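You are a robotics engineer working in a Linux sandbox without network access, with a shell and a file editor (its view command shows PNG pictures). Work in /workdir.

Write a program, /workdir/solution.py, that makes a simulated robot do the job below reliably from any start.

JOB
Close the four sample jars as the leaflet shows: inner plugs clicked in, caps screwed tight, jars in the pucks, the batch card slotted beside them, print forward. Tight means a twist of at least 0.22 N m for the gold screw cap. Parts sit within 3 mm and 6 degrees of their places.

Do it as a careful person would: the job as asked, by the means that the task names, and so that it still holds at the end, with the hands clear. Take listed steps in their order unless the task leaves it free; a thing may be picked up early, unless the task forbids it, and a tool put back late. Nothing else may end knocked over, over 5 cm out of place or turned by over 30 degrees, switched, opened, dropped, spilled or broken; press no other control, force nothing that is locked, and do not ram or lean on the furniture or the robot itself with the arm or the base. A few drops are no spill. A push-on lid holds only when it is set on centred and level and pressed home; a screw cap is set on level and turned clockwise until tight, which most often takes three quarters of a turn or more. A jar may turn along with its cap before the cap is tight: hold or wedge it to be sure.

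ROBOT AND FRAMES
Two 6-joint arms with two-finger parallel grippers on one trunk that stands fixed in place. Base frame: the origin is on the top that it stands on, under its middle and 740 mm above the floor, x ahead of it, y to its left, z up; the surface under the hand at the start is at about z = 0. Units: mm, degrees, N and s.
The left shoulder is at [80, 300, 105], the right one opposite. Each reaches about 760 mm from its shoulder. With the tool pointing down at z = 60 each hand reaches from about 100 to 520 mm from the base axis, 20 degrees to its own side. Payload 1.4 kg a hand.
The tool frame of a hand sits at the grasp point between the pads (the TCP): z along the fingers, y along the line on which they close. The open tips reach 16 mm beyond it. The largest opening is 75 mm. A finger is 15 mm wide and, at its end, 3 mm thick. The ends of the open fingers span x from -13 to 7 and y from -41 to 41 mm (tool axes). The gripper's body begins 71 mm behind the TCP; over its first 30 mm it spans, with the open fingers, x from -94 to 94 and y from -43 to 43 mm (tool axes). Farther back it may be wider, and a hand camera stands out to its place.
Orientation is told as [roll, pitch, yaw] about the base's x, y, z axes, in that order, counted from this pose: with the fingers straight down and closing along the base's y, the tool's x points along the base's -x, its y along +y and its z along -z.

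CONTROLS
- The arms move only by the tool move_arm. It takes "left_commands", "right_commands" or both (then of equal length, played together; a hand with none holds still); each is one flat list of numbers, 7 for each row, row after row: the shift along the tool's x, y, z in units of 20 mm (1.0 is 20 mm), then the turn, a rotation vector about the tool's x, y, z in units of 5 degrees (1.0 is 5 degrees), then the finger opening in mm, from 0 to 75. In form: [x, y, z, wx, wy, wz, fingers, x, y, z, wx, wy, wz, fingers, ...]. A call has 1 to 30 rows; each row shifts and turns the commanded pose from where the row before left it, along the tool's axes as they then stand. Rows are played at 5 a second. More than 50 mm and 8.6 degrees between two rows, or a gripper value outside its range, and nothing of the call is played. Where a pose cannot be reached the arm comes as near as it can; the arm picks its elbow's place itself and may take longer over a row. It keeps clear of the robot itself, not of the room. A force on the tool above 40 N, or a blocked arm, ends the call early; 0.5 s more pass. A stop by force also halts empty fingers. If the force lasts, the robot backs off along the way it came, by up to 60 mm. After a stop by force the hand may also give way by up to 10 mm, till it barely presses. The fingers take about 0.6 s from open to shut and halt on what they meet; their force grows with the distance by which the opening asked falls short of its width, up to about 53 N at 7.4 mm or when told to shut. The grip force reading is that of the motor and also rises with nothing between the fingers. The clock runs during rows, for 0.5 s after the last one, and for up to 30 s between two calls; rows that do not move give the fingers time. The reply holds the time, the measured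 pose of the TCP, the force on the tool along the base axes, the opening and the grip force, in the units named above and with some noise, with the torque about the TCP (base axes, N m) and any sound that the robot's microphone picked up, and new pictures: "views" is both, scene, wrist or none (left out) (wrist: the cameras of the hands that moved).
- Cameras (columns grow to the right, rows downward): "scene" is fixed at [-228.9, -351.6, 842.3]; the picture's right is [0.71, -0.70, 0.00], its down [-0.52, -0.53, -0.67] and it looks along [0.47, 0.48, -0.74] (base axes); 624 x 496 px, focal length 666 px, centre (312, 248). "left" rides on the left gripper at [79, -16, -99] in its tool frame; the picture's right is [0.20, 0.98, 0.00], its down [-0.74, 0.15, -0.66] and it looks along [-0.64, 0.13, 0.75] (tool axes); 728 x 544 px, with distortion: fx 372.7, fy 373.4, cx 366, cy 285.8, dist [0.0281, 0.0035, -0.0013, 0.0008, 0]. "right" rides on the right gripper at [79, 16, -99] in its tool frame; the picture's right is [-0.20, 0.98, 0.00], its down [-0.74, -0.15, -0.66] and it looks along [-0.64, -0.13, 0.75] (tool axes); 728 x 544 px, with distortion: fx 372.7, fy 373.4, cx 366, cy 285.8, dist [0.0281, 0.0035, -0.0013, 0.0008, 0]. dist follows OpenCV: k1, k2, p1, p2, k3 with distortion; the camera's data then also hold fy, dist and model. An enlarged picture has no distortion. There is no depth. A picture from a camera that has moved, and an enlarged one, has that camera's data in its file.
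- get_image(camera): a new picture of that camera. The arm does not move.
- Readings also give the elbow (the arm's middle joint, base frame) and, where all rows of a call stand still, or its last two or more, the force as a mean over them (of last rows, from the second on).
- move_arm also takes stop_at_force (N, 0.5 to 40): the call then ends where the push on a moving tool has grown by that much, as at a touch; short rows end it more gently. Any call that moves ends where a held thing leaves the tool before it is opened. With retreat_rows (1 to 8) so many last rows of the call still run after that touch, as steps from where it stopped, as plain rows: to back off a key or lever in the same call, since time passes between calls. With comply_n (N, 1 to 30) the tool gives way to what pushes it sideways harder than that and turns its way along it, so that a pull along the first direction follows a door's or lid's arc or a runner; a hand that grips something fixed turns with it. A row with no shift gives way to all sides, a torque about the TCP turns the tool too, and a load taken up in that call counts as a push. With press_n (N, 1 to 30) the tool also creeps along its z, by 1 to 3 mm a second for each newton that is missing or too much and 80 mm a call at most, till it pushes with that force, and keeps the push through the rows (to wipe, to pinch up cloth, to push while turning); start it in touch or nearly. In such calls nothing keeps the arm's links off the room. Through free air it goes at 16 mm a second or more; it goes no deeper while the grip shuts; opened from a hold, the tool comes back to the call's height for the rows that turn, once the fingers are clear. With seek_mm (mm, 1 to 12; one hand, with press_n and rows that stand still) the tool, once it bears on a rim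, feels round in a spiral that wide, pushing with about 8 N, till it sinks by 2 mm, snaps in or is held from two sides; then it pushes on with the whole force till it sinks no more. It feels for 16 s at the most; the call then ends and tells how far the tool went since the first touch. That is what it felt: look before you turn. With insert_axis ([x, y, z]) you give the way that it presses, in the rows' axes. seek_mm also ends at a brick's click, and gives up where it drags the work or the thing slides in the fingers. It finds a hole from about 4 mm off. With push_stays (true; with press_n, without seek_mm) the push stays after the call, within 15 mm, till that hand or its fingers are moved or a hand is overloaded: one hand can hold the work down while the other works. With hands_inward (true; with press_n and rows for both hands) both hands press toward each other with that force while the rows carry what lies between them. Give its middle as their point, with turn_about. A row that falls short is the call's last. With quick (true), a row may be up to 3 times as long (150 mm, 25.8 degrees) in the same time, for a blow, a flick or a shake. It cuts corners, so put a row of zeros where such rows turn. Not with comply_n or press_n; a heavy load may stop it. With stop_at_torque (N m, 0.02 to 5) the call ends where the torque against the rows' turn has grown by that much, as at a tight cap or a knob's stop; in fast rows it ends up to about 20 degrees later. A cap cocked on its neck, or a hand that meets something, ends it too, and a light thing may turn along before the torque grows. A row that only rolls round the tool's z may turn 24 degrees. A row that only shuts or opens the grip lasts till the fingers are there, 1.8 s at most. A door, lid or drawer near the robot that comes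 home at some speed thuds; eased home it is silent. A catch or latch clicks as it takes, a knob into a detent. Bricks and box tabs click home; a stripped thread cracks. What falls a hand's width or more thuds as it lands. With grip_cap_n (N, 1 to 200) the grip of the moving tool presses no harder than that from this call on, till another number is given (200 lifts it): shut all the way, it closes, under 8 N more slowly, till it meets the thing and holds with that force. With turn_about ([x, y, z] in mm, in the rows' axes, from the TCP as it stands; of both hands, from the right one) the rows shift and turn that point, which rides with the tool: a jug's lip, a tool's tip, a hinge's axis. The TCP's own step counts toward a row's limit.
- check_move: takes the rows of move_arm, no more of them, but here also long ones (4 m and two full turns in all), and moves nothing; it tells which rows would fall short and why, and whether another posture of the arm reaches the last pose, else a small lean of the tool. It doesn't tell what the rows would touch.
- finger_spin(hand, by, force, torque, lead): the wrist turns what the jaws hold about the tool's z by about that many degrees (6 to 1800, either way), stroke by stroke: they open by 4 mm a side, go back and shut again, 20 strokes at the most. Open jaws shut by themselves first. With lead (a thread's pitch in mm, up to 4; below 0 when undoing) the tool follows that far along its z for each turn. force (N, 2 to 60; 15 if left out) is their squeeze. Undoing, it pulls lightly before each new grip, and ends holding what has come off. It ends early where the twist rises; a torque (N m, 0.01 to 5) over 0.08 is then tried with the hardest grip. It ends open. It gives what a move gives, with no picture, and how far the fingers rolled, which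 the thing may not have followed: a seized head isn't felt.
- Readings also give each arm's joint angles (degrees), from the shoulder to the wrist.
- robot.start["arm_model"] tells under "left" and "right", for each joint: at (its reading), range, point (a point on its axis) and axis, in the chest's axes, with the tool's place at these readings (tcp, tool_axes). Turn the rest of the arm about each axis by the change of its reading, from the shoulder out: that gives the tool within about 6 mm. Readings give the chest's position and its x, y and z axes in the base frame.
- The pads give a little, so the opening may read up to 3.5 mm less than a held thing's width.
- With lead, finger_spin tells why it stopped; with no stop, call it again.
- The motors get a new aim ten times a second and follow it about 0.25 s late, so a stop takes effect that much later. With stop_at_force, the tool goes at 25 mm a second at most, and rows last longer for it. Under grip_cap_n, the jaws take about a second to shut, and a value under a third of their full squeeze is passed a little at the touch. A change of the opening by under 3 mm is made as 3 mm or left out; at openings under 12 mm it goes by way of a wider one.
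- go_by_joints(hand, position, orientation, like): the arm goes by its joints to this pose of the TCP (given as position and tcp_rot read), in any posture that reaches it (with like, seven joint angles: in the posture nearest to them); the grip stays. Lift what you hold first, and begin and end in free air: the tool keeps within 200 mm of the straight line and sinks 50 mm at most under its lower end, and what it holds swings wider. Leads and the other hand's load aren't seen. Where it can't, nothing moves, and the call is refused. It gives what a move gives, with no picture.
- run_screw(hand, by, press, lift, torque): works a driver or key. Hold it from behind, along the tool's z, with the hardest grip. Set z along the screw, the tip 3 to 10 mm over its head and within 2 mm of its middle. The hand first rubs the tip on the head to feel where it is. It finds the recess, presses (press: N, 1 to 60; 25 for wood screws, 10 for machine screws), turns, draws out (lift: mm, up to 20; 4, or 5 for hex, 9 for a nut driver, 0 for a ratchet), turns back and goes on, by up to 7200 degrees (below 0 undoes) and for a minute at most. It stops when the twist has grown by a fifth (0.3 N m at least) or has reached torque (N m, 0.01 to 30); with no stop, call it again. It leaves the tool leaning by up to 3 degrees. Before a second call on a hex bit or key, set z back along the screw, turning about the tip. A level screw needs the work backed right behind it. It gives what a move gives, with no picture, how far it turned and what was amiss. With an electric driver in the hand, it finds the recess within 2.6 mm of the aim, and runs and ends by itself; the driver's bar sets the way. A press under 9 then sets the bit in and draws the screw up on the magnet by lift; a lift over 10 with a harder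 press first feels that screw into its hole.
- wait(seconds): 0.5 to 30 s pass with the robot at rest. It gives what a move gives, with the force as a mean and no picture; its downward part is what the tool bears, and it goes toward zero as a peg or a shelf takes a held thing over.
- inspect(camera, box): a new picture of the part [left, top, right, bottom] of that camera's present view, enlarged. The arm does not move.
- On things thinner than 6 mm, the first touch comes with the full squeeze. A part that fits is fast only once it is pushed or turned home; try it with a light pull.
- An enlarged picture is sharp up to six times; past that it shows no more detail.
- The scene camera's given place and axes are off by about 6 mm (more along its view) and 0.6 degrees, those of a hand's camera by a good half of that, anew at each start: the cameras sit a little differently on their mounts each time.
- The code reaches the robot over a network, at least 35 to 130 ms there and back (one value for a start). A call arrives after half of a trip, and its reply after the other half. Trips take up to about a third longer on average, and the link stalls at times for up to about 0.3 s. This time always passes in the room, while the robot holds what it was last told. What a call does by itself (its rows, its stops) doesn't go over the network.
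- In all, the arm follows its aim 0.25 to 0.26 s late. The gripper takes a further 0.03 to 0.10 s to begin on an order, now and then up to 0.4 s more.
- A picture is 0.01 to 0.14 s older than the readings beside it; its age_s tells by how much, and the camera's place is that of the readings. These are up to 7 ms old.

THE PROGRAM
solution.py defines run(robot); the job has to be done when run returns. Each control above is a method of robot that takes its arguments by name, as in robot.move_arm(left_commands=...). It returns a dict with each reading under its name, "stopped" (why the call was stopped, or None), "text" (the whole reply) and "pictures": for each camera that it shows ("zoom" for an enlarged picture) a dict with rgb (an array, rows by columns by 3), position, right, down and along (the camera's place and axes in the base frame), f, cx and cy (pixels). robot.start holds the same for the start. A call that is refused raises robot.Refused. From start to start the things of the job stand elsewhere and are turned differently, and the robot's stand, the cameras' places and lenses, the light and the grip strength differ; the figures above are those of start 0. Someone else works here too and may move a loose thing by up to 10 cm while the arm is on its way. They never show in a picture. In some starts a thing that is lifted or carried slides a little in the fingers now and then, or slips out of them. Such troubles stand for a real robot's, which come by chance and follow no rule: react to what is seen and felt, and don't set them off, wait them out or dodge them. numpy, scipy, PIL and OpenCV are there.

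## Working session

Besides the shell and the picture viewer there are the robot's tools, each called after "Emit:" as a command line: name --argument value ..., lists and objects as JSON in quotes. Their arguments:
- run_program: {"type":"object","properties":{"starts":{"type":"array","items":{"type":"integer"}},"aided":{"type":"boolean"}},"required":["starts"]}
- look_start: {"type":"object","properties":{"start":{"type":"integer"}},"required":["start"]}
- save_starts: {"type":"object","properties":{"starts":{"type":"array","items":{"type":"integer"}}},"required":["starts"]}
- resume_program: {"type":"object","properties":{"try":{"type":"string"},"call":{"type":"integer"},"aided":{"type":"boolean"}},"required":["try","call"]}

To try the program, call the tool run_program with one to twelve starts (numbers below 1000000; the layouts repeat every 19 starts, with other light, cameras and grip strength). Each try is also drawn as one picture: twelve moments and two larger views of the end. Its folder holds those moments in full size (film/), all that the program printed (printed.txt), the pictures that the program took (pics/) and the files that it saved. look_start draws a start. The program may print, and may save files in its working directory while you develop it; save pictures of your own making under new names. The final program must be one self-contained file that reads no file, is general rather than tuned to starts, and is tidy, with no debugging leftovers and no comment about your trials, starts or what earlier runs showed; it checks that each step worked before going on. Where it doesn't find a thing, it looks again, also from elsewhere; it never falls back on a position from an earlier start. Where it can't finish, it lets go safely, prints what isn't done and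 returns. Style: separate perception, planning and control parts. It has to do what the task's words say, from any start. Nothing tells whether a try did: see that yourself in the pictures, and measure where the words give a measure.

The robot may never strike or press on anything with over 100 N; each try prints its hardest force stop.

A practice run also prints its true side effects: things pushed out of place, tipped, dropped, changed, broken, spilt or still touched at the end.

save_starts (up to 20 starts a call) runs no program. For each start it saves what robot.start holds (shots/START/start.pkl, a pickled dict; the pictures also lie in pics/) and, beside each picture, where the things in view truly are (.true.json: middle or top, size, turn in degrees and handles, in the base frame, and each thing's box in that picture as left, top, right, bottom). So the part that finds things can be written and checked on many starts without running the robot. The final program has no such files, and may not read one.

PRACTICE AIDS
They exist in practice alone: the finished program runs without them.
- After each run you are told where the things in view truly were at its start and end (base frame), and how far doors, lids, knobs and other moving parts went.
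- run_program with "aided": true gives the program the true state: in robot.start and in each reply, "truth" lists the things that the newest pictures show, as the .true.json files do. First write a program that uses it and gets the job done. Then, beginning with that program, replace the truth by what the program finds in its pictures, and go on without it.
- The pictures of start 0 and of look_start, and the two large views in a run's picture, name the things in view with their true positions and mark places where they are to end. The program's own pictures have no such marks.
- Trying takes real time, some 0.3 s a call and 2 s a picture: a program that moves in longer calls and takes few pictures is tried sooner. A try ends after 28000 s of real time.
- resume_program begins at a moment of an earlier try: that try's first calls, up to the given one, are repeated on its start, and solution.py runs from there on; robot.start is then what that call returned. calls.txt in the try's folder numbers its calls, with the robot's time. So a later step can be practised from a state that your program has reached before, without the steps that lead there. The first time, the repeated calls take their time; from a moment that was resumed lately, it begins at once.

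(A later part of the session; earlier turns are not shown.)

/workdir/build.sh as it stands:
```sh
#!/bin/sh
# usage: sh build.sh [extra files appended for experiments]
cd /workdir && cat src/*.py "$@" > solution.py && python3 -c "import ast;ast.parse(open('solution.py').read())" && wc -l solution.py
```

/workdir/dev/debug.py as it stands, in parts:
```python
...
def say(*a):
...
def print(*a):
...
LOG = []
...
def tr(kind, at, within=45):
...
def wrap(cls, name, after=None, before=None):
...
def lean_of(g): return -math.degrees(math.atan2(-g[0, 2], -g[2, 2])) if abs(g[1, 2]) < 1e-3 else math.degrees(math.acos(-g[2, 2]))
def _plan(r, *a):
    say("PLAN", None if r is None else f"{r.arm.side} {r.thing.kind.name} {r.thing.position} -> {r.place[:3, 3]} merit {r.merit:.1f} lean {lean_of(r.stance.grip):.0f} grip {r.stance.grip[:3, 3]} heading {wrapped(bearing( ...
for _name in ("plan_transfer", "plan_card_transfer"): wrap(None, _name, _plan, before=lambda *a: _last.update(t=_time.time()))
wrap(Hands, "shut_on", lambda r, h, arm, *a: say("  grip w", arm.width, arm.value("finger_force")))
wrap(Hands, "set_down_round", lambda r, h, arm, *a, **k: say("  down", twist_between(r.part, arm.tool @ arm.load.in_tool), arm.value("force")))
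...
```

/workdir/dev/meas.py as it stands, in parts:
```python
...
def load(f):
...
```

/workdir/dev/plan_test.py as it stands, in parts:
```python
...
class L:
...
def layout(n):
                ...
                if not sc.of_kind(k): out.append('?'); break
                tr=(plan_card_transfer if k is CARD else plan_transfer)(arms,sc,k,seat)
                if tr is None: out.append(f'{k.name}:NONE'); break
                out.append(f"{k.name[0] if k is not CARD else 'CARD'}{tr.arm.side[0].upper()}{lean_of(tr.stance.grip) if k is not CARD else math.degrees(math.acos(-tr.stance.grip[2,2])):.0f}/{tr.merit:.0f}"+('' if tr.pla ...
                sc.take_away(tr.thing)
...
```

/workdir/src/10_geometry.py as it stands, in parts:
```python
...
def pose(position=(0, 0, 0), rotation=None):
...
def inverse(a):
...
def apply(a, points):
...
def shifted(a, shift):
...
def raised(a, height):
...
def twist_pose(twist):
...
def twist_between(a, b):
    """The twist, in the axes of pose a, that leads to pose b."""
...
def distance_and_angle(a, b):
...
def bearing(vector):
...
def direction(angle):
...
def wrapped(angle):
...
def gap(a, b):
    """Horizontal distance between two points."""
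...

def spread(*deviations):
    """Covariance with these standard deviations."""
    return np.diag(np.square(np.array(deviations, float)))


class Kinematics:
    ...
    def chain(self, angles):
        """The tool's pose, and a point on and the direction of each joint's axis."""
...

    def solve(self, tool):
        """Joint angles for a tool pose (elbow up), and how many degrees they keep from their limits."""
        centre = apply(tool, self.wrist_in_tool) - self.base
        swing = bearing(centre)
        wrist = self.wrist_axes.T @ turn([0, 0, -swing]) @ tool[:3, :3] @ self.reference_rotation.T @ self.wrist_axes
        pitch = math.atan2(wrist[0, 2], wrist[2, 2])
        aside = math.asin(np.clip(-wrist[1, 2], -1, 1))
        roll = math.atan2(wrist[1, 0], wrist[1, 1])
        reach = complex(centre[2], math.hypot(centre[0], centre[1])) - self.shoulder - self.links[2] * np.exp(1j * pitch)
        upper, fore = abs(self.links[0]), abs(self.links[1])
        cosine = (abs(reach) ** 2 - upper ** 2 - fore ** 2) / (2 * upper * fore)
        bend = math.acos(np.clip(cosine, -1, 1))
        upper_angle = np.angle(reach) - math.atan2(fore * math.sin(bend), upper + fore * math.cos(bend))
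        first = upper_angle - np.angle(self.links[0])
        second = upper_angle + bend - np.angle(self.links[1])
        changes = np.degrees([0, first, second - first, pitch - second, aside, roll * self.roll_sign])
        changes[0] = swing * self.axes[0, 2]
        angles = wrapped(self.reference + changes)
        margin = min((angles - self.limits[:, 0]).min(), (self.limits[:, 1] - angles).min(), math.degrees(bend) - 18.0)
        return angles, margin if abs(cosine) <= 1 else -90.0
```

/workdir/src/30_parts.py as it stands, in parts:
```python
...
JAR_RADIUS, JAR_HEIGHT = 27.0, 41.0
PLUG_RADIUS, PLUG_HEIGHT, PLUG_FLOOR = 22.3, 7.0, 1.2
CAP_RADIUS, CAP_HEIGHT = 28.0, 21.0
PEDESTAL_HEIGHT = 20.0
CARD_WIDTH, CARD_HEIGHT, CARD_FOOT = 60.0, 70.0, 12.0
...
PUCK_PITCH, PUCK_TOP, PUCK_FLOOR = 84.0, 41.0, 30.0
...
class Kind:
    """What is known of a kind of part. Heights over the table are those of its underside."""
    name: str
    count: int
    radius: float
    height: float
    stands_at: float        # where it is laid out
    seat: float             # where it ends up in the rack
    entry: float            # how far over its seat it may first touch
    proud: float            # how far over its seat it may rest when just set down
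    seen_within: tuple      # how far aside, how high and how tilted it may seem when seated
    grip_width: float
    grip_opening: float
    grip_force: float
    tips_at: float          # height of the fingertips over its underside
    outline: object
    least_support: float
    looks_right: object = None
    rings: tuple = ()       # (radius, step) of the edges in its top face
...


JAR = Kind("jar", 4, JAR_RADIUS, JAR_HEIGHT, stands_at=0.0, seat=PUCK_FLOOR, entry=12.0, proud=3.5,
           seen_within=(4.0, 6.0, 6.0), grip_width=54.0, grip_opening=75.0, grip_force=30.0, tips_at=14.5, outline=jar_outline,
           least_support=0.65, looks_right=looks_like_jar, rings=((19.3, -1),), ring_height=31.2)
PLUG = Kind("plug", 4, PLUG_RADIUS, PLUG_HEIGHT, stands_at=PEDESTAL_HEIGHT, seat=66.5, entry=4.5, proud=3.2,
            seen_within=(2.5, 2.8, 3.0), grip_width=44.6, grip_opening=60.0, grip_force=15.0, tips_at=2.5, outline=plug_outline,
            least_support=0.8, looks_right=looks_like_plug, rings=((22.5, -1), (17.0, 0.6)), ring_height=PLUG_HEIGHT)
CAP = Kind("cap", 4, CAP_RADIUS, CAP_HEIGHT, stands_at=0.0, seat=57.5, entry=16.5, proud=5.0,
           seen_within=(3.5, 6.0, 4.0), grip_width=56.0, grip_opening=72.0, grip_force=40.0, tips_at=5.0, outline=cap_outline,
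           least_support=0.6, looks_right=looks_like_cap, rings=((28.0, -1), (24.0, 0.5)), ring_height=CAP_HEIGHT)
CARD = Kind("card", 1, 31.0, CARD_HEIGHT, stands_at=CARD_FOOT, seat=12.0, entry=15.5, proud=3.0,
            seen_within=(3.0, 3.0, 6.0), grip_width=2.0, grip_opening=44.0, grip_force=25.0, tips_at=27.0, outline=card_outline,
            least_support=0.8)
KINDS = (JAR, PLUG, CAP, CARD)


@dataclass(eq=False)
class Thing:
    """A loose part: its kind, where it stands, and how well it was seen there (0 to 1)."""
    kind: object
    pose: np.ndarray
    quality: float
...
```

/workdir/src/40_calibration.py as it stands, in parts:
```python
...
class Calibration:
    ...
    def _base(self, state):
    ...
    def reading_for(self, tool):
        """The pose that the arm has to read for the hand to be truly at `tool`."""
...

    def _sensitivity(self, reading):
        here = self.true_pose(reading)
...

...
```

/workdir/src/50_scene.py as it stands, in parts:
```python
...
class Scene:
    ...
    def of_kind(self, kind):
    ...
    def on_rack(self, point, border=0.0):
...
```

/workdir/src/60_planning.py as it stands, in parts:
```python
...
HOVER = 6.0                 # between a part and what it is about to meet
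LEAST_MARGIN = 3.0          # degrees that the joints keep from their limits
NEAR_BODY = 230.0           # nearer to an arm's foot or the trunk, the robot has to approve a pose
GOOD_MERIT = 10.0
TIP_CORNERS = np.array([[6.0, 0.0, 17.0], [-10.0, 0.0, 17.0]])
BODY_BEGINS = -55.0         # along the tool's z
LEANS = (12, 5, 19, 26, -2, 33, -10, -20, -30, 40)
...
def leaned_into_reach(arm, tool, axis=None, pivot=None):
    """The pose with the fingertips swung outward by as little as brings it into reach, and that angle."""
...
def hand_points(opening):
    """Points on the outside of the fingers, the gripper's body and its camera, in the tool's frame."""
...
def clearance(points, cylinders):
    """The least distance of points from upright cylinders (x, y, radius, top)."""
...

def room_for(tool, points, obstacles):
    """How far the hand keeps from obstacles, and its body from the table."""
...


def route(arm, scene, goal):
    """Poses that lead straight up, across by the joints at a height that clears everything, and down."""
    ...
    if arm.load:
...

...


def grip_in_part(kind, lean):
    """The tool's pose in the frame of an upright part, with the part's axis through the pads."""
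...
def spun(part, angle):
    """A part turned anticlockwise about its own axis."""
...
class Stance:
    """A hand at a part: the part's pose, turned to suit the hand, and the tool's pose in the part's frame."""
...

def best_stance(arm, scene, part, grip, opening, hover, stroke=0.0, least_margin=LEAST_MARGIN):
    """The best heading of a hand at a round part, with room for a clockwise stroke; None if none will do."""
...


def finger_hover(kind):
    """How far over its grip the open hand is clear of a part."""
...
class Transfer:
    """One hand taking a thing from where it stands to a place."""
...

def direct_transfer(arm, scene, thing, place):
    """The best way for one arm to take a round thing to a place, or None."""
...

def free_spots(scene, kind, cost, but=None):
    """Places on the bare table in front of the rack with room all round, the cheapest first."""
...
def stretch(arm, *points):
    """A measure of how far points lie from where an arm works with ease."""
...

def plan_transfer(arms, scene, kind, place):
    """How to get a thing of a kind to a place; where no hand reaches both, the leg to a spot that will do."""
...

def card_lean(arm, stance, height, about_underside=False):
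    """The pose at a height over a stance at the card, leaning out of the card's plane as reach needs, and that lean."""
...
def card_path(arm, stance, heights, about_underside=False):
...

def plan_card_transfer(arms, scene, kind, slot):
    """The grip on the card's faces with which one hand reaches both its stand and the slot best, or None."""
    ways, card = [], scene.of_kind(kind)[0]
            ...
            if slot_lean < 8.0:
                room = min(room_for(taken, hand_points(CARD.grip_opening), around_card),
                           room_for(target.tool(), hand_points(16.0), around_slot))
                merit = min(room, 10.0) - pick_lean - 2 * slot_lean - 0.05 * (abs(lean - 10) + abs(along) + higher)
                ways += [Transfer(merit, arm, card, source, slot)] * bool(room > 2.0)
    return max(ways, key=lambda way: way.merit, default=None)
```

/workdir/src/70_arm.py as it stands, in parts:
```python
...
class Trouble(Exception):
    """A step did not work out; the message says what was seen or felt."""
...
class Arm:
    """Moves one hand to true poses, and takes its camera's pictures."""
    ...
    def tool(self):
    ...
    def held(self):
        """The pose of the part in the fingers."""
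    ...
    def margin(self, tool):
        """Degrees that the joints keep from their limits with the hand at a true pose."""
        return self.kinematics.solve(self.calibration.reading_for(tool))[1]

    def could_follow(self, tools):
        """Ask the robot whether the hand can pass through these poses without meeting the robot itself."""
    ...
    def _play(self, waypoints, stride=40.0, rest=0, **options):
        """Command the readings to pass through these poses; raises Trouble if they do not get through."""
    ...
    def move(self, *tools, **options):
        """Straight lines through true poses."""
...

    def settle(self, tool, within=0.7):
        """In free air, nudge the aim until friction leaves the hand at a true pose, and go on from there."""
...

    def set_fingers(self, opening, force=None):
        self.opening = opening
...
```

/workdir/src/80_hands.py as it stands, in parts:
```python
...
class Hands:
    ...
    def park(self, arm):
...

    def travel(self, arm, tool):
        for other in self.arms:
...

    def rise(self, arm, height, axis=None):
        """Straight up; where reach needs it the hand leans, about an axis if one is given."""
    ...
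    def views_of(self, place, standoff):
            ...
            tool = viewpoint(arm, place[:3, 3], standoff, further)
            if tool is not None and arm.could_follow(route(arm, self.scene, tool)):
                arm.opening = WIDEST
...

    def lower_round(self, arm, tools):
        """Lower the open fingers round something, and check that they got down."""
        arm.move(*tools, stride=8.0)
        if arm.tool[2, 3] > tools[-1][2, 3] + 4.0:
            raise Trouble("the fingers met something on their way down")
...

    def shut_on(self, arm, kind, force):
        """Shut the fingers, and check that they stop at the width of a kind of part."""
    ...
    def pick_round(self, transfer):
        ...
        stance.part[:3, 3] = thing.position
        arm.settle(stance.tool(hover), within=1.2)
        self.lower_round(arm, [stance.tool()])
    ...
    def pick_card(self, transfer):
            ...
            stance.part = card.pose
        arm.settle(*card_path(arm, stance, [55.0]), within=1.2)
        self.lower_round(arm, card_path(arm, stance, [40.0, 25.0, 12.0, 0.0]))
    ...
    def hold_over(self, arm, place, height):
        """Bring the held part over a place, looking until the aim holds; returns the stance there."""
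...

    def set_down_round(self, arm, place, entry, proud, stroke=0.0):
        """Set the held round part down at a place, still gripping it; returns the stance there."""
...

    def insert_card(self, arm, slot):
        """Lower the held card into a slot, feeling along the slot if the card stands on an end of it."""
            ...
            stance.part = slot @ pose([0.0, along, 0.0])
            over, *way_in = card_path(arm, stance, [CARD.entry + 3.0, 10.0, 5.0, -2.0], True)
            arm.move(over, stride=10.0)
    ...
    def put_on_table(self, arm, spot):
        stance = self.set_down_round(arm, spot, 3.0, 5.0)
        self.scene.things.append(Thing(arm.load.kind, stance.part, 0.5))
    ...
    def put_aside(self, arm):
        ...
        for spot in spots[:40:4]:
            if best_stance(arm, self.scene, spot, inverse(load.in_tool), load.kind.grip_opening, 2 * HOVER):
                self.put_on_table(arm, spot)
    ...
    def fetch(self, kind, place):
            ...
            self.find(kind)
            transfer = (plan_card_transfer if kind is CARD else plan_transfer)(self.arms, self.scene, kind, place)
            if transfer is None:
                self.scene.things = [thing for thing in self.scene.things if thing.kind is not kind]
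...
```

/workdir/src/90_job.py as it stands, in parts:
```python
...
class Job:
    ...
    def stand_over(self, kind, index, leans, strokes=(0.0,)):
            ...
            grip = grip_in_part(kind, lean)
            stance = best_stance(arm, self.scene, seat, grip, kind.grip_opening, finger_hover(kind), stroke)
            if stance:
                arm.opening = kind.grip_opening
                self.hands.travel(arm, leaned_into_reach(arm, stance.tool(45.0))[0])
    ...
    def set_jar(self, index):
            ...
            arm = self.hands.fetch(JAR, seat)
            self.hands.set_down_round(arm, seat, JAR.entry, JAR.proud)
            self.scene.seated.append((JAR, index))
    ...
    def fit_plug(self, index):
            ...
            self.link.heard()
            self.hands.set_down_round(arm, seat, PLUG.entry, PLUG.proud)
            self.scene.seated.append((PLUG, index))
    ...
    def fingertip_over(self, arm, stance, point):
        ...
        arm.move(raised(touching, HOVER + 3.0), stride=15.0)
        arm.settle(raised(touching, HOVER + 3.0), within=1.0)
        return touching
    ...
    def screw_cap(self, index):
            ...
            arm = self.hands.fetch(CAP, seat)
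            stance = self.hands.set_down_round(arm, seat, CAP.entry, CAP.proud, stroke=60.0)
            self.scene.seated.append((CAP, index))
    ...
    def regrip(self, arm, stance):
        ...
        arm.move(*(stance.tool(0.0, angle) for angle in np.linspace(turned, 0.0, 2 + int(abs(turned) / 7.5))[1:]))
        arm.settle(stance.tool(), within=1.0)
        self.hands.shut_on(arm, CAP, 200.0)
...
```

View /workdir/v/a.png

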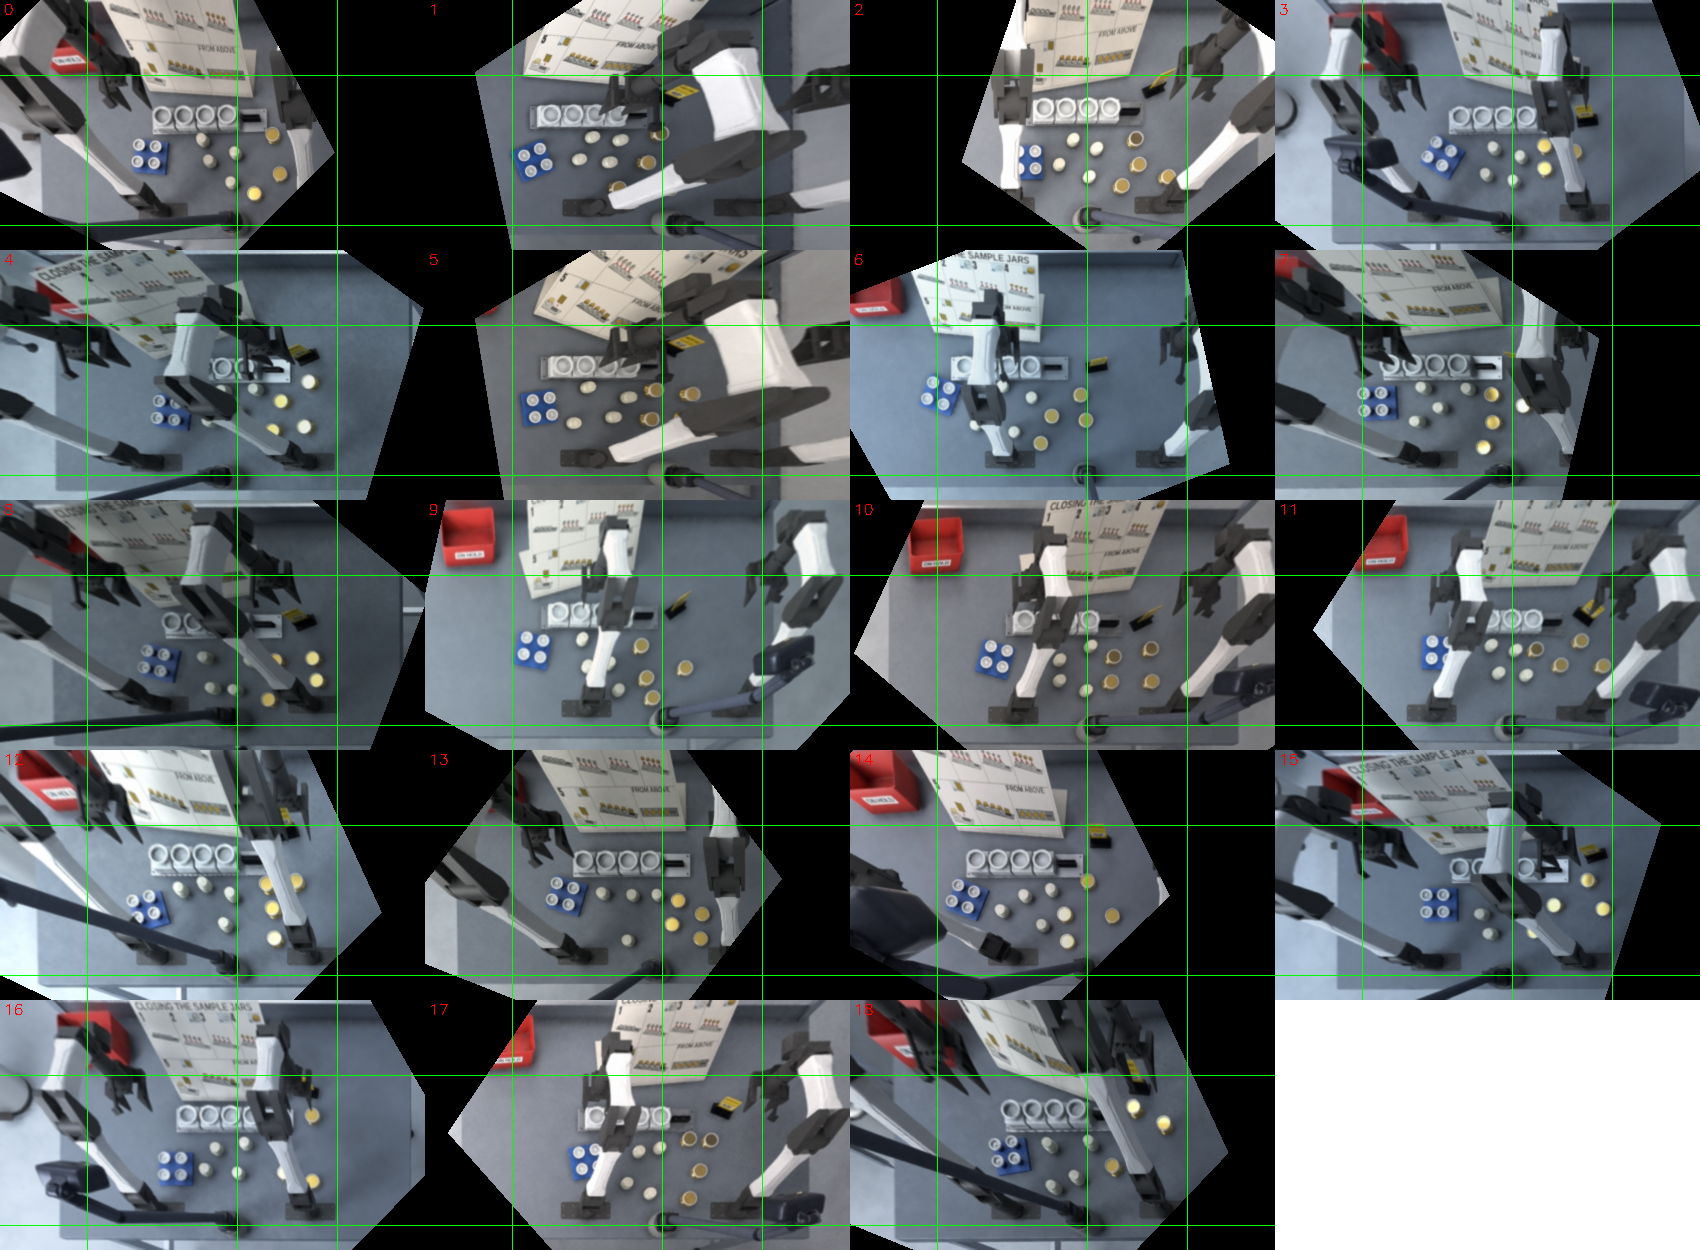

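```bash
cd /workdir && cp -r src src_old2 && python3 - <<'E'
import re
def sub(f,a,b,n=1):
    s=open(f).read(); assert s.count(a)>=1,(f,a); open(f,'w').write(s.replace(a,b) if n==0 else s.replace(a,b,n))
def between(f,a,b,new):
    s=open(f).read(); i=s.index(a); j=s.index(b,i) if b else len(s); open(f,'w').write(s[:i]+new+s[j:])
G='src/10_geometry.py'
sub(G,'''def spread(*deviations):''','''def distance_to_segment(points, first, last):
    share = np.clip((points - first) @ (last - first) / ((last - first) @ (last - first)), 0, 1)
    return np.linalg.norm(points - first - share[:, None] * (last - first), axis=1).min()


def spread(*deviations):''')
sub(G,'def solve(self, tool):','def solve(self, tool, zero_errors=0.0):')
sub(G,'angles = wrapped(self.reference + changes)','angles = wrapped(self.reference + changes - zero_errors)')
C='src/40_calibration.py'
sub(C,'''    def _sensitivity(self, reading):''','''    def posture_for(self, tool):
        """Roughly the joint angles that put the hand truly at `tool`, and their margin."""
        unbent = inverse(self._base(self.state)) @ tool @ twist_pose(-self.state[self.HAND])
        return self.kinematics.solve(unbent, self.state[self.ZERO])

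    def _sensitivity(self, reading):''')
A='src/70_arm.py'
sub(A,'return self.kinematics.solve(self.calibration.reading_for(tool))[1]','return self.calibration.posture_for(tool)[1]')
between(A,'    def settle(self, tool','    def set_fingers','''    def settle(self, tool, within=0.9):
        """In free air, nudge the aim until friction leaves the hand at a true pose, and go on from there."""
        target, first_aim = self.calibration.reading_for(tool), self.aim
        for _ in range(6):
            if max(distance_and_angle(self.reading, target)) < within:
                break
            nudged = self.aim @ twist_pose(0.55 * twist_between(self.reading, target))
            if distance_and_angle(first_aim, nudged)[0] > self.MOST_NUDGE:
                self._play([first_aim])
                raise Trouble(f"something is in the way of the {self.side} hand")
            self._play([nudged])
        self.aim = target

''')
P='src/60_planning.py'
sub(P,'''NEAR_BODY = 230.0           # nearer to an arm's foot or the trunk, the robot has to approve a pose
GOOD_MERIT = 10.0
''','')
between(P,'def room_for(','def route(','''def room_from_robot(arm, tool, points):
    """How far the hand keeps from its own foot and upper arm, the trunk, and the other arm."""
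    reading, joints, _ = arm.kinematics.chain(arm.calibration.posture_for(tool)[0])
    placed, (x, y, _) = apply(reading, points), arm.foot
    columns = np.array([[x, y, 60.0, 120.0], [0.0, 0.0, 60.0, math.inf], [x, -y, 130.0, math.inf]])
    return min(clearance(placed, columns), distance_to_segment(placed, joints[1], joints[2]) - 48.0)


def room_for(arm, tool, points, obstacles):
    """How far the hand keeps from obstacles and the robot, and its body from the table."""
    placed = apply(tool, points)
    return min(clearance(placed, obstacles), room_from_robot(arm, tool, points),
               placed[points[:, 2] <= BODY_BEGINS, 2].min() - 3.0)


''')
between(P,'def best_stance(','def finger_hover(','''def stances_at(arm, scene, part, grip, opening, hover, stroke=0.0, least_margin=LEAST_MARGIN):
    """The headings of a hand at a round part that leave reach and room for a clockwise stroke, the best first."""
    outward = bearing(part[:3, 3] - arm.foot) - bearing(part[:3, 0]) + stroke / 2
    if max(arm.margin(spun(part, outward + further) @ grip) for further in (-70, 0, 70)) < -20.0:
        return []
    stances, obstacles, points = [], scene.obstacles(but=part[:3, 3]), hand_points(opening)
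    for further in range(-90, 91, 15):
        stance = Stance(0.0, spun(part, outward + further), grip)
        tools = [stance.tool(0.0, angle) for angle in np.linspace(0.0, stroke, 1 + math.ceil(stroke / 30.0))]
        margin = min(arm.margin(tool) for tool in [stance.tool(hover), *tools])
        room = margin > least_margin and min(room_for(arm, tool, points, obstacles) for tool in tools)
        if room > 1.0:
            stance.merit = min(room, 10.0) + 0.5 * min(margin, 8.0) - 0.03 * abs(further)
            stances.append(stance)
    return sorted(stances, key=lambda stance: -stance.merit)


''')
between(P,'def direct_transfer(','def free_spots(','''def direct_transfers(arm, scene, things, place):
    """The ways in which one arm can take one of some round things to a place."""
    kind, transfers = things[0].kind, []
    for lean in LEANS:
        grip = grip_in_part(kind, lean)
        for target in stances_at(arm, scene, place, grip, kind.grip_opening, kind.entry + 2 * HOVER)[:1]:
            for thing in things:
                effort = 0.08 * abs(lean - LEANS[0]) + stretch(arm, thing.position, place[:3, 3]) / 3e4
                for source in stances_at(arm, scene, thing.pose, grip, kind.grip_opening, finger_hover(kind))[:2]:
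                    transfers.append(Transfer((source.merit + target.merit) / 2 - effort, arm, thing, source, place))
    return transfers


def best_first(transfers, most):
    return sorted(transfers, key=lambda transfer: -transfer.merit)[:most]


''')
between(P,'def plan_transfer(','def card_lean(','''def round_transfers(arms, scene, kind, place):
    """Ways to get a thing of a kind to a place, the best first; last come those to a spot on the way there."""
    things = [thing for thing in scene.of_kind(kind) if scene.on_rack(thing.position)] or scene.of_kind(kind)
    yield from best_first([way for arm in arms for way in direct_transfers(arm, scene, things, place)], 8)
    taker = min(arms, key=lambda arm: gap(place[:3, 3], arm.foot))
    for arm, thing in sorted(itertools.product(arms, things), key=lambda pair: gap(pair[0].foot, pair[1].position)):
        spots = free_spots(scene, kind, lambda spot: 2 * stretch(arm, spot) + stretch(taker, spot))
        for spot in spots[:30:6]:
            yield from best_first(direct_transfers(arm, scene, [thing], spot), 4)


''')
sub(P,'''def plan_card_transfer(arms, scene, kind, slot):
    """The grip on the card's faces with which one hand reaches both its stand and the slot best, or None."""''','''def card_transfers(arms, scene, kind, slot):
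    """The grips on the card's faces with which one hand reaches both its stand and the slot, the best first."""''')
sub(P,'''min(room_for(taken, hand_points(CARD.grip_opening), around_card),
                           room_for(target.tool(), hand_points(16.0), around_slot))''','''min(room_for(arm, taken, hand_points(CARD.grip_opening), around_card),
                           room_for(arm, target.tool(), hand_points(16.0), around_slot))''')
sub(P,'return max(ways, key=lambda way: way.merit, default=None)','return best_first(ways, 8)')
K='src/30_parts.py'
sub(K,'''    proud: float            # how far over its seat it may rest when just set down
''','''    lowered_to: float       # the height over its seat that the hand aims at to set it down
    proud: float            # how far over its seat it may be then
''')
between(K,'JAR = Kind(','KINDS =','''JAR = Kind("jar", 4, JAR_RADIUS, JAR_HEIGHT, stands_at=0.0,
           seat=PUCK_FLOOR, entry=12.0, lowered_to=-3.5, proud=5.0, seen_within=(4.0, 6.0, 6.0),
           grip_width=54.0, grip_opening=75.0, grip_force=30.0, tips_at=16.0,
           outline=jar_outline, least_support=0.65, looks_right=looks_like_jar,
           rings=((19.3, -1),), ring_height=31.2)
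PLUG = Kind("plug", 4, PLUG_RADIUS, PLUG_HEIGHT, stands_at=PEDESTAL_HEIGHT,
            seat=66.5, entry=4.5, lowered_to=1.0, proud=6.0, seen_within=(2.5, 2.8, 3.0),
            grip_width=44.6, grip_opening=60.0, grip_force=15.0, tips_at=1.5,
            outline=plug_outline, least_support=0.8, looks_right=looks_like_plug,
            rings=((22.5, -1), (17.0, 0.6)), ring_height=PLUG_HEIGHT)
CAP = Kind("cap", 4, CAP_RADIUS, CAP_HEIGHT, stands_at=0.0,
           seat=57.5, entry=16.5, lowered_to=-1.5, proud=5.5, seen_within=(3.5, 6.0, 4.0),
           grip_width=56.0, grip_opening=72.0, grip_force=40.0, tips_at=5.0,
           outline=cap_outline, least_support=0.6, looks_right=looks_like_cap,
           rings=((28.0, -1), (24.0, 0.5)), ring_height=CAP_HEIGHT)
CARD = Kind("card", 1, 31.0, CARD_HEIGHT, stands_at=CARD_FOOT,
            seat=12.0, entry=15.5, lowered_to=-2.0, proud=4.0, seen_within=(3.0, 3.0, 6.0),
            grip_width=2.0, grip_opening=44.0, grip_force=25.0, tips_at=27.0,
            outline=card_outline, least_support=0.8)
''')
H='src/80_hands.py'
between(H,'    def travel(self','    def rise(self','''    def make_way_for(self, arm):
        for other in self.arms:
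            if other is not arm:
                self.park(other)

    def can_go(self, arm, goal, *then):
        """Whether the robot lets the hand travel to a goal, and on through some poses."""
        self.make_way_for(arm)
        return arm.could_follow(route(arm, self.scene, goal) + list(then))

    def travel(self, arm, tool):
        self.make_way_for(arm)
        arm.parked = False
        arm.move(*route(arm, self.scene, tool), rest=1)
        if distance_and_angle(arm.tool, tool)[0] > 6.0:
            arm.settle(tool, within=3.0)

''')
sub(H,'if tool is not None and arm.could_follow(route(arm, self.scene, tool)):','if tool is not None and self.can_go(arm, tool):')
between(H,'        if arm.tool[2, 3] > tools[-1][2, 3] + 4.0:','    def shut_on','''        if arm.tool[2, 3] < tools[-1][2, 3] + 8.0:
            arm.settle(tools[-1])
        if arm.tool[2, 3] > tools[-1][2, 3] + 3.5:
            raise Trouble("the fingers met something on their way down")

''')
sub(H,'arm.settle(stance.tool(hover), within=1.2)','arm.settle(stance.tool(hover), within=1.8)')
sub(H,'arm.settle(*card_path(arm, stance, [55.0]), within=1.2)','arm.settle(*card_path(arm, stance, [55.0]), within=1.8)')
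between(H,'    def set_down_round','    def insert_card','''    def set_down_round(self, arm, place, stroke=0.0):
        """Set the held round part down at a place, still gripping it; returns the stance there."""
        kind, grip = arm.load.kind, inverse(arm.load.in_tool)
        entry, lowest = (kind.entry, kind.lowered_to) if self.scene.on_rack(place[:3, 3]) else (4.0, -2.0)
        stances = stances_at(arm, self.scene, place, grip, kind.grip_opening, entry + HOVER, stroke, least_margin=1.0)
        stance = next((each for each in stances if self.can_go(arm, each.tool(entry + HOVER), each.tool())), None)
        if stance is None:
            raise Trouble(f"the {arm.side} hand cannot set the {kind.name} down as it holds it")
        for _ in range(3):
            stance = self.hold_over(arm, stance.part, entry + HOVER)
            arm.move(stance.tool(entry + 3.5))
            arm.settle(stance.tool(entry + 3.5))
            arm.move(stance.tool(lowest), stride=4.0, rest=1)
            if arm.held[2, 3] < place[2, 3] + kind.proud and gap(arm.held[:3, 3], place[:3, 3]) < 2.2:
                return stance
            arm.move(stance.tool(entry + HOVER), stride=10.0)
        raise Trouble(f"the {kind.name} did not go down into its place")

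''')
sub(H,'[CARD.entry + 3.0, 10.0, 5.0, -2.0]','[CARD.entry + 3.5, 10.0, 5.0, CARD.lowered_to]')
sub(H,'self.set_down_round(arm, spot, 3.0, 5.0)','self.set_down_round(arm, spot)')
sub(H,'if best_stance(arm, self.scene, spot,','if stances_at(arm, self.scene, spot,')
sub(H,'''            transfer = (plan_card_transfer if kind is CARD else plan_transfer)(self.arms, self.scene, kind, place)
''','''            transfers = (card_transfers if kind is CARD else round_transfers)(self.arms, self.scene, kind, place)
            transfer = next((each for each in transfers if self.can_pick(each)), None)
''')
sub(H,'''    def lower_round(self''','''    def can_pick(self, transfer):
        """Whether the robot lets the hand get to a grip, and a little past it."""
        arm, stance = transfer.arm, transfer.stance
        over, down = (leaned_into_reach(arm, stance.tool(height))[0] for height in (self.LOOK_HEIGHT, 0.0))
        return self.can_go(arm, over, down, shifted(down, -5.0 * direction(bearing(down[:3, 3] - arm.foot))))

    def lower_round(self''')
J='src/90_job.py'
sub(J,'''            stance = best_stance(arm, self.scene, seat, grip, kind.grip_opening, finger_hover(kind), stroke)
            if stance:
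''','''            for stance in stances_at(arm, self.scene, seat, grip, kind.grip_opening, finger_hover(kind), stroke):
''')
sub(J,'self.hands.set_down_round(arm, seat, JAR.entry, JAR.proud)','self.hands.set_down_round(arm, seat)')
sub(J,'self.hands.set_down_round(arm, seat, PLUG.entry, PLUG.proud)','self.hands.set_down_round(arm, seat)')
sub(J,'self.hands.set_down_round(arm, seat, CAP.entry, CAP.proud, stroke=60.0)','self.hands.set_down_round(arm, seat, stroke=60.0)')
sub(J,'arm.settle(stance.tool(hover), within=1.2)','arm.settle(stance.tool(hover), within=1.8)')
sub(J,'arm.settle(stance.tool(), within=1.0)','arm.settle(stance.tool(), within=1.3)')
sub(J,'arm.settle(raised(touching, HOVER + 3.0), within=1.0)','arm.settle(raised(touching, HOVER + 3.0), within=1.3)')
T='dev/plan_test.py'
sub(T,'tr=(plan_card_transfer if k is CARD else plan_transfer)(arms,sc,k,seat)','tr=next(iter((card_transfers if k is CARD else round_transfers)(arms,sc,k,seat)),None)')
sub(T,'best_stance(','stances_at(')
sub(T,'''/{tr.merit:.0f}"''','''h{wrapped(bearing(-tr.stance.tool()[:3, 0]) - bearing(tr.thing.position - tr.arm.foot)):.0f}/{tr.stance.merit or tr.merit:.0f}"''')
D='dev/debug.py'
between(D,'def _plan(','wrap(Hands, "shut_on"','''def _plan(ok, h, r):
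    say("PLAN" if ok else "REFUSED", f"{r.arm.side} {r.thing.kind.name} {r.thing.position} -> {r.place[:3, 3]} merit {r.merit:.1f} lean {lean_of(r.stance.grip):.0f} grip {r.stance.grip[:3, 3]} heading {wrapped(bearing(-r.stance.tool()[:3, 0]) - bearing(r.thing.position - r.arm.foot)):.0f}", "" if ok else LOG[-1][2]["text"][:200])
wrap(Hands, "can_pick", _plan)
wrap(Hands, "take", lambda r, h, arm, t, part: say("  tips at", round(min(apply(arm.tool, TIP_CORNERS)[:, 2]) - part[2, 3], 1)))
''')
E
cd dev; (timeout 500 python3 plan_test.py 0 1 2 3 4 5 6 7 8 9 > /tmp/p1.txt 2>&1 & timeout 500 python3 plan_test.py 10 11 12 13 14 15 16 17 18 > /tmp/p2.txt 2>&1; wait; cat /tmp/p1.txt /tmp/p2.txt)
```

```text
0 [0, 0, 0, 0] jL12h0/14 jL12h-15/14 jL12h0/14 jL33h30/13 pL12h30/8 pL19h-75/8 pL12h0/6 pL12h0/6 cL12h-15/14 cL26h0/14 cR26h0/14 cR19h-45/13 CARDR10h50/10 6s
1 [0, 0, 0, 0] jL12h0/14 jL12h0/14 jL12h-30/13 jL12h-30/13 pL12h15/7 pL12h-75/6 pL12h0/6 pL12h0/6 cL12h0/14 cL12h-15/14 cL12h0/14 cL5h-60/12 CARDR40h33/8 5s
2 [0, 0, 0, 0] jL12h0/14 jL12h0/14 jL12h0/14 jR12h0/14 pL12h0/6 pL12h0/6 pL12h75/6 pL26h-45/5 cL40h-30/13 cR33h0/14 cR19h-45/13 cR-20h60/9> cR12h0/14 CARDR10h110/10 5s
3 [0, 0, 1, 0] jL12h0/14 jL12h0/14 jL12h0/14 jR12h0/14 pL12h30/8 pL19h-75/8 pL12h0/6 pL26h0/6 cL12h0/14 cR26h0/14 cR12h0/14 ? CARDR10h99/10 4s
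4 [0, 0, 0, 0] jL12h0/14 jL12h0/14 jR12h0/14 jR12h-45/13 pL12h-45/7 pL12h75/7 pL12h0/6 pL26h0/6 cL26h0/14 cR26h0/14 cR19h-45/13 cR12h-60/12 CARDR10h113/10 5s
5 [0, 0, 0, 0] jL12h0/14 jL19h0/14 jL12h-30/13 jL12h45/13 pL12h15/8 pL19h-90/7 pL12h0/6 pL12h0/6 cL12h0/14 cL12h0/14 cL12h0/14 cL12h0/14 CARDR30h33/9 5s
6 [0, 0, 0, 0] jL12h0/14 jL12h-30/13 jL33h0/14 jL-20h-60/11 pL12h-30/8 pL19h75/8 pL12h0/6 pL12h0/6 cL12h0/14 cL12h0/14 cL12h0/14 cL12h-60/12 CARDL20h-37/10 6s
7 [0, 0, 0, 0] jL12h0/14 jL12h0/14 jL12h30/13 jL12h-45/13 pL12h0/8 pL12h0/6 pL12h0/6 pL12h0/6 cL12h0/14 cL12h0/14 cL12h30/13 cL12h0/14 CARDL30h-56/8 6s
8 [0, 0, 0, 0] jL12h0/14 jL12h0/14 jL12h0/14 jR33h90/11 pL12h0/6 pL19h-75/8 pL12h0/6 pL12h-90/4 cL12h15/14 cL40h-15/9 cR26h-45/13 cap:NONE CARDR10h106/10 6s
9 [0, 0, 0, 0] jL12h0/14 jL12h-30/13 jL12h-45/13 jL12h-90/11 pL12h-15/8 pL19h90/7 pL12h0/6 pL12h0/6 cL12h0/14 cL12h0/14 cL12h0/14 cL40h-60/12 CARDL20h-13/10 4s
10 [0, 0, 0, 0] jL12h0/14 jL12h0/14 jL12h0/14 jL12h30/13 pL19h-90/7 pL12h0/6 pL12h0/6 pL12h-30/5 cL12h0/14 cL12h0/14 cR33h0/14 cR19h-45/13 CARDR10h102/10 8s
11 [0, 0, 0, 0] jL12h0/14 jL12h0/14 jL12h0/14 jR33h-45/13 pL12h-45/8 pL19h60/8 pL12h0/6 pL19h0/6 cL12h-60/12 cR26h0/14 cR12h0/14 cR12h-30/13 CARDR10h55/10 6s
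12 [0, 0, 0, 0] jL12h0/14 jL12h0/14 jL12h0/14 jL12h0/14 pL19h60/8 pL12h0/6 pL12h0/6 pL12h-60/7 cL12h0/14 cL19h0/14 cR33h0/14 cR19h-45/13 CARDR0h94/9 4s
13 [0, 0, 0, 0] jL12h0/14 jL12h0/14 jL12h30/13 jL12h0/14 pL12h15/8 pL12h0/6 pL12h0/6 pL12h0/6 cL12h0/14 cL12h0/14 cL26h-60/12 cR19h-45/13 CARDR10h58/10 4s
14 [0, 0, 0, 0] jL12h0/14 jL12h0/14 jL12h-45/13 jL12h-45/13 pL12h-15/8 pL12h0/6 pL12h0/6 pL12h0/6 cL12h0/14 cL12h15/14 cL12h0/14 cL12h0/14 CARDR30h59/9 5s
15 [2, 0, 0, 0] jL12h0/14 jL12h0/14 ? ? pL19h-45/9 pL19h60/8 pL12h0/6 pL26h0/6 cL12h15/14 cR26h0/14 cR12h0/14 cR12h0/14 CARDR10h112/10 5s
16 [0, 0, 1, 0] jL12h0/14 jL12h0/14 jR12h0/14 jR12h-30/13 pL12h0/6 pL12h0/6 pL12h75/6 pL26h-45/5 cL40h-60/12 cR26h0/14 cR-10h60/12> cL12h0/14 ? CARDR10h82/10 7s
17 [0, 0, 0, 0] jL12h0/14 jL12h0/14 jL12h-30/13 jL12h45/13 pL19h-45/9 pL12h0/6 pL12h75/7 pL12h0/6 cL12h15/14 cL12h0/14 cL26h-15/14 cR19h0/14 CARDR10h60/10 5s
18 [0, 0, 1, 0] jL12h0/14 jL12h0/14 jL12h-30/13 jR12h0/14 pL12h-45/8 pL12h60/7 pL12h0/6 pL12h0/6 cL12h0/14 cR40h0/14 cR26h0/14 ? CARDR20h73/10 4s
```

```bash
cd /workdir/dev && python3 - <<'E'
from plan_test import *
st,sc=layout(8); arm=Arm(L(st),'right'); P=hand_points(72.)
for r in (95,85,107):
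  part=pose(arm.foot+r*direction(-16)); print('r',r)
  for lean in (-40,-33,-26,-20,-14,-8,-2,5,12):
    g=grip_in_part(CAP,lean); row=[]
    for further in range(-120,121,15):
        s=Stance(0,spun(part,-16+further),g); t=s.tool()
        row.append(f"{min(arm.margin(t),arm.margin(s.tool(22))):3.0f}/{room_from_robot(arm,t,P):3.0f}")
    print(f'{lean:4d}',' '.join(row), f"{apply(t,P)[P[:,2]<=-55,2].min():.0f}")
E
```

```text
r 95
 -40  17/-40  18/-31  17/-14  15/ -5  14/ -8  12/-17  11/-19  10/-12  10/-11  10/-12  11/-19  12/-17  14/ -8  15/ -5  17/-14  18/-31  17/-40 7
 -33  16/-35  17/-33  17/-18  17/ -5  16/ -7  15/-19  14/-26  13/-20  13/-19  13/-20  14/-26  15/-19  16/ -7  17/ -5  17/-18  17/-33  16/-35 20
 -26  15/-34  17/-33  18/-23  18/ -8  17/ -4  17/-18  16/-32  16/-29  16/-28  16/-29  16/-32  17/-18  17/ -4  18/ -8  18/-23  17/-33  15/-34 33
 -20  14/-36  17/-32  18/-26  19/-12  19/ -3  18/-15  18/-35  18/-36  18/-36  18/-36  18/-35  18/-15  19/ -3  19/-12  18/-26  17/-32  14/-36 44
 -14  14/-38  16/-29  18/-29  19/-17  20/ -2  20/-17  20/-32  20/-40  20/-46  20/-40  20/-32  20/-17  20/ -2  19/-17  18/-29  17/-29  14/-38 55
  -8  13/-41  16/-25  18/-30  19/-23  20/ -8  21/-16  21/-34  21/-42  22/-43  21/-42  21/-34  21/-16  20/ -8  19/-23  18/-30  16/-25  14/-41 65
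  -2  13/-43  16/-25  18/-29  19/-27  21/-15  22/-12  23/-34  23/-40  23/-44  23/-40  23/-34  22/-12  21/-15  20/-27  18/-29  16/-25  13/-43 74
   5  12/-39  14/-29  17/-27  19/-31  21/-22  22/-18  23/-29  24/-41  24/-42  24/-41  23/-29  22/-18  21/-22  19/-31  17/-27  14/-29  12/-39 76
  12   0/-34  12/-33  15/-23  17/-33  19/-29  21/-15  21/-29  21/-39  21/-42  21/-39  21/-29  21/-15  19/-29  17/-33  15/-23  12/-33   0/-34 75
r 85
 -40  16/-49  17/-37  16/-22  15/-15  14/-15  13/-25  12/-26  11/-18  11/-18  11/-18  12/-26  13/-25  14/-15  15/-15  16/-22  17/-37  16/-49 7
 -33  15/-45  16/-41  17/-25  16/-15  15/-14  15/-25  14/-34  13/-26  13/-27  13/-26  14/-34  15/-25  15/-14  16/-15  17/-25  16/-41  15/-45 20
 -26  13/-40  16/-43  17/-30  17/-16  17/-12  16/-23  16/-40  16/-34  16/-36  16/-34  16/-40  16/-23  17/-12  17/-16  17/-30  16/-43  14/-40 33
 -20  13/-42  15/-42  17/-35  18/-20  18/-12  18/-23  18/-37  18/-38  17/-45  18/-38  18/-37  18/-23  18/-12  18/-20  17/-35  15/-42  13/-42 44
 -14  12/-43  15/-38  17/-38  18/-25  19/-12  19/-23  19/-37  19/-37  19/-41  19/-37  19/-37  19/-23  19/-12  18/-25  17/-38  15/-38  12/-43 55
  -8  11/-46  14/-33  16/-40  18/-31  19/-15  20/-20  20/-39  20/-39  21/-46  20/-39  20/-39  20/-20  19/-15  18/-31  16/-40  14/-33  11/-46 65
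  -2  11/-47  14/-31  16/-39  18/-36  19/-22  20/-15  21/-35  21/-35  22/-43  21/-35  21/-35  20/-15  19/-22  18/-36  16/-39  14/-31  11/-47 74
   5   9/-45  12/-36  15/-36  17/-41  19/-30  20/-18  21/-30  22/-41  22/-48  22/-41  21/-30  20/-18  19/-30  17/-41  15/-36  12/-36   9/-45 76
  12   0/-40  10/-38  12/-30  15/-43  17/-38  19/-21  20/-29  20/-34  20/-37  20/-34  20/-29  19/-21  17/-38  15/-43  12/-30  10/-38   0/-40 75
r 107
 -40  19/-28  19/-21  18/ -4  16/  7  14/  0  12/ -8  11/-10  10/ -4   9/ -2  10/ -4  11/-10  12/ -8  14/  0  16/  7  18/ -4  19/-21  19/-28 7
 -33  18/-26  19/-22  18/ -9  17/  6  16/  2  15/-10  13/-16  13/-11  12/ -9  13/-11  13/-16  15/-10  16/  2  17/  6  18/ -9  19/-22  18/-26 20
 -26  17/-28  19/-21  19/-13  19/  3  18/  5  17/-10  16/-23  16/-20  15/-18  16/-20  16/-23  17/-10  18/  5  19/  3  19/-12  19/-21  17/-28 33
 -20  17/-30  19/-20  20/-15  20/ -2  19/  6  19/ -9  18/-27  18/-29  18/-26  18/-29  18/-27  19/ -9  19/  6  20/ -2  20/-15  19/-20  17/-30 44
 -14  16/-32  19/-17  20/-17  21/ -7  21/  6  21/ -8  21/-29  20/-38  20/-36  20/-38  21/-29  21/ -8  21/  6  21/ -7  20/-17  19/-17  16/-31 55
  -8  16/-32  18/-14  20/-18  21/-12  22/  1  22/-10  22/-26  23/-43  23/-47  23/-43  22/-26  22/-10  22/  1  21/-12  20/-18  18/-13  16/-32 65
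  -2  15/-32  18/-17  20/-18  21/-16  23/ -5  23/ -9  24/-31  24/-45  25/-45  24/-45  24/-31  24/ -9  23/ -5  21/-16  20/-18  18/-17  16/-32 74
   5  12/-29  16/-20  19/-16  21/-19  23/-12  24/-13  25/-29  25/-41  25/-44  25/-41  25/-29  24/-13  23/-12  21/-19  19/-16  16/-20  12/-29 76
  12  -0/-25  14/-22  17/-13  20/-21  22/-18  22/-10  22/-29  22/-45  22/-47  22/-45  22/-29  22/-10  22/-18  20/-21  17/-13  14/-22  -0/-25 75
```

```bash
cd /workdir && cat > dev/ed.py <<'E'
def sub(f,a,b,n=1):
    s=open(f).read(); assert s.count(a)>=1,(f,a); open(f,'w').write(s.replace(a,b) if n==0 else s.replace(a,b,n))
def between(f,a,b,new):
    s=open(f).read(); i=s.index(a); j=s.index(b,i) if b else len(s); open(f,'w').write(s[:i]+new+s[j:])
G,V,K,C,S,P,A,H,J=[f'/workdir/src/{n}.py' for n in '10_geometry 20_vision 30_parts 40_calibration 50_scene 60_planning 70_arm 80_hands 90_job'.split()]
D='/workdir/dev/debug.py'
E
cd dev && python3 - <<'E'
from ed import *
between(P,'def room_from_robot(','def route(','''def room_from_own_arm(arm, tool, points):
    """Roughly how far the hand keeps from its own foot and upper arm; the robot has the last word on this."""
    reading, joints, _ = arm.kinematics.chain(arm.calibration.posture_for(tool)[0])
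    placed = apply(reading, points)
    return min(distance_to_segment(placed, arm.foot, joints[0]) - 60.0,
               distance_to_segment(placed, joints[1], joints[2]) - 48.0)


def room_for(arm, tool, points, obstacles):
    """How far the hand keeps from obstacles, the trunk and the other arm, and its body from the table."""
    placed = apply(tool, points)
    columns = [[0.0, 0.0, 60.0, math.inf], [arm.foot[0], -arm.foot[1], 140.0, math.inf]]
    return min(clearance(placed, np.r_[obstacles, columns]), placed[points[:, 2] <= BODY_BEGINS, 2].min() - 3.0)


''')
sub(P,'''        if room > 1.0:
            stance.merit = min(room, 10.0) + 0.5 * min(margin, 8.0) - 0.03 * abs(further)
            stances.append(stance)
''','''        if room > 1.0:
            room = min(room, 10.0, *(room_from_own_arm(arm, tool, points) for tool in tools))
            stance.merit = room + 0.5 * min(margin, 8.0) - 0.03 * abs(further)
            stances += [stance] * bool(room > -20.0)
''')
sub(P,'best_first(direct_transfers(arm, scene, [thing], spot), 4)','best_first(direct_transfers(arm, scene, [thing], spot), 12)')
sub(P,'finger_hover(kind))[:2]:','finger_hover(kind))[:3]:')
sub(P,'spots[:30:6]','spots[:24:6]')
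E
python3 plan_test.py 8 2 6 16; cd .. && sh build.sh dev/debug.py
```

```text
8 [0, 0, 0, 0] jL12h0/14 jL12h0/14 jL12h0/14 jR33h90/11 pL12h0/6 pL19h-75/8 pL12h0/6 pL19h45/7 cL12h15/14 cR40h-45/13 cR26h-45/13 cR12h-45/-11 CARDR10h106/10 4s
2 [0, 0, 0, 0] jL12h0/14 jL12h0/14 jL12h0/14 jR12h0/14 pL12h0/6 pL12h0/6 pL12h75/6 pL26h-45/5 cL26h0/14 cR33h-45/13 cR19h-45/13 cR12h-45/-1 CARDR10h110/10 4s
6 [0, 0, 0, 0] jL12h0/14 jL12h-30/13 jL33h0/14 jL-20h-60/11 pL12h-30/8 pL19h75/8 pL12h0/6 pL12h0/6 cL12h0/14 cL12h0/14 cL12h0/14 cL12h-45/12 CARDL20h-37/10 5s
16 [0, 0, 1, 0] jL12h0/14 jL12h0/14 jR12h0/14 jR12h-30/13 pL12h0/6 pL12h0/6 pL12h75/6 pL26h-45/5 cR40h0/14 cR26h-45/13 cR12h-45/3 ? CARDR10h82/10 4s
2053 solution.py
```

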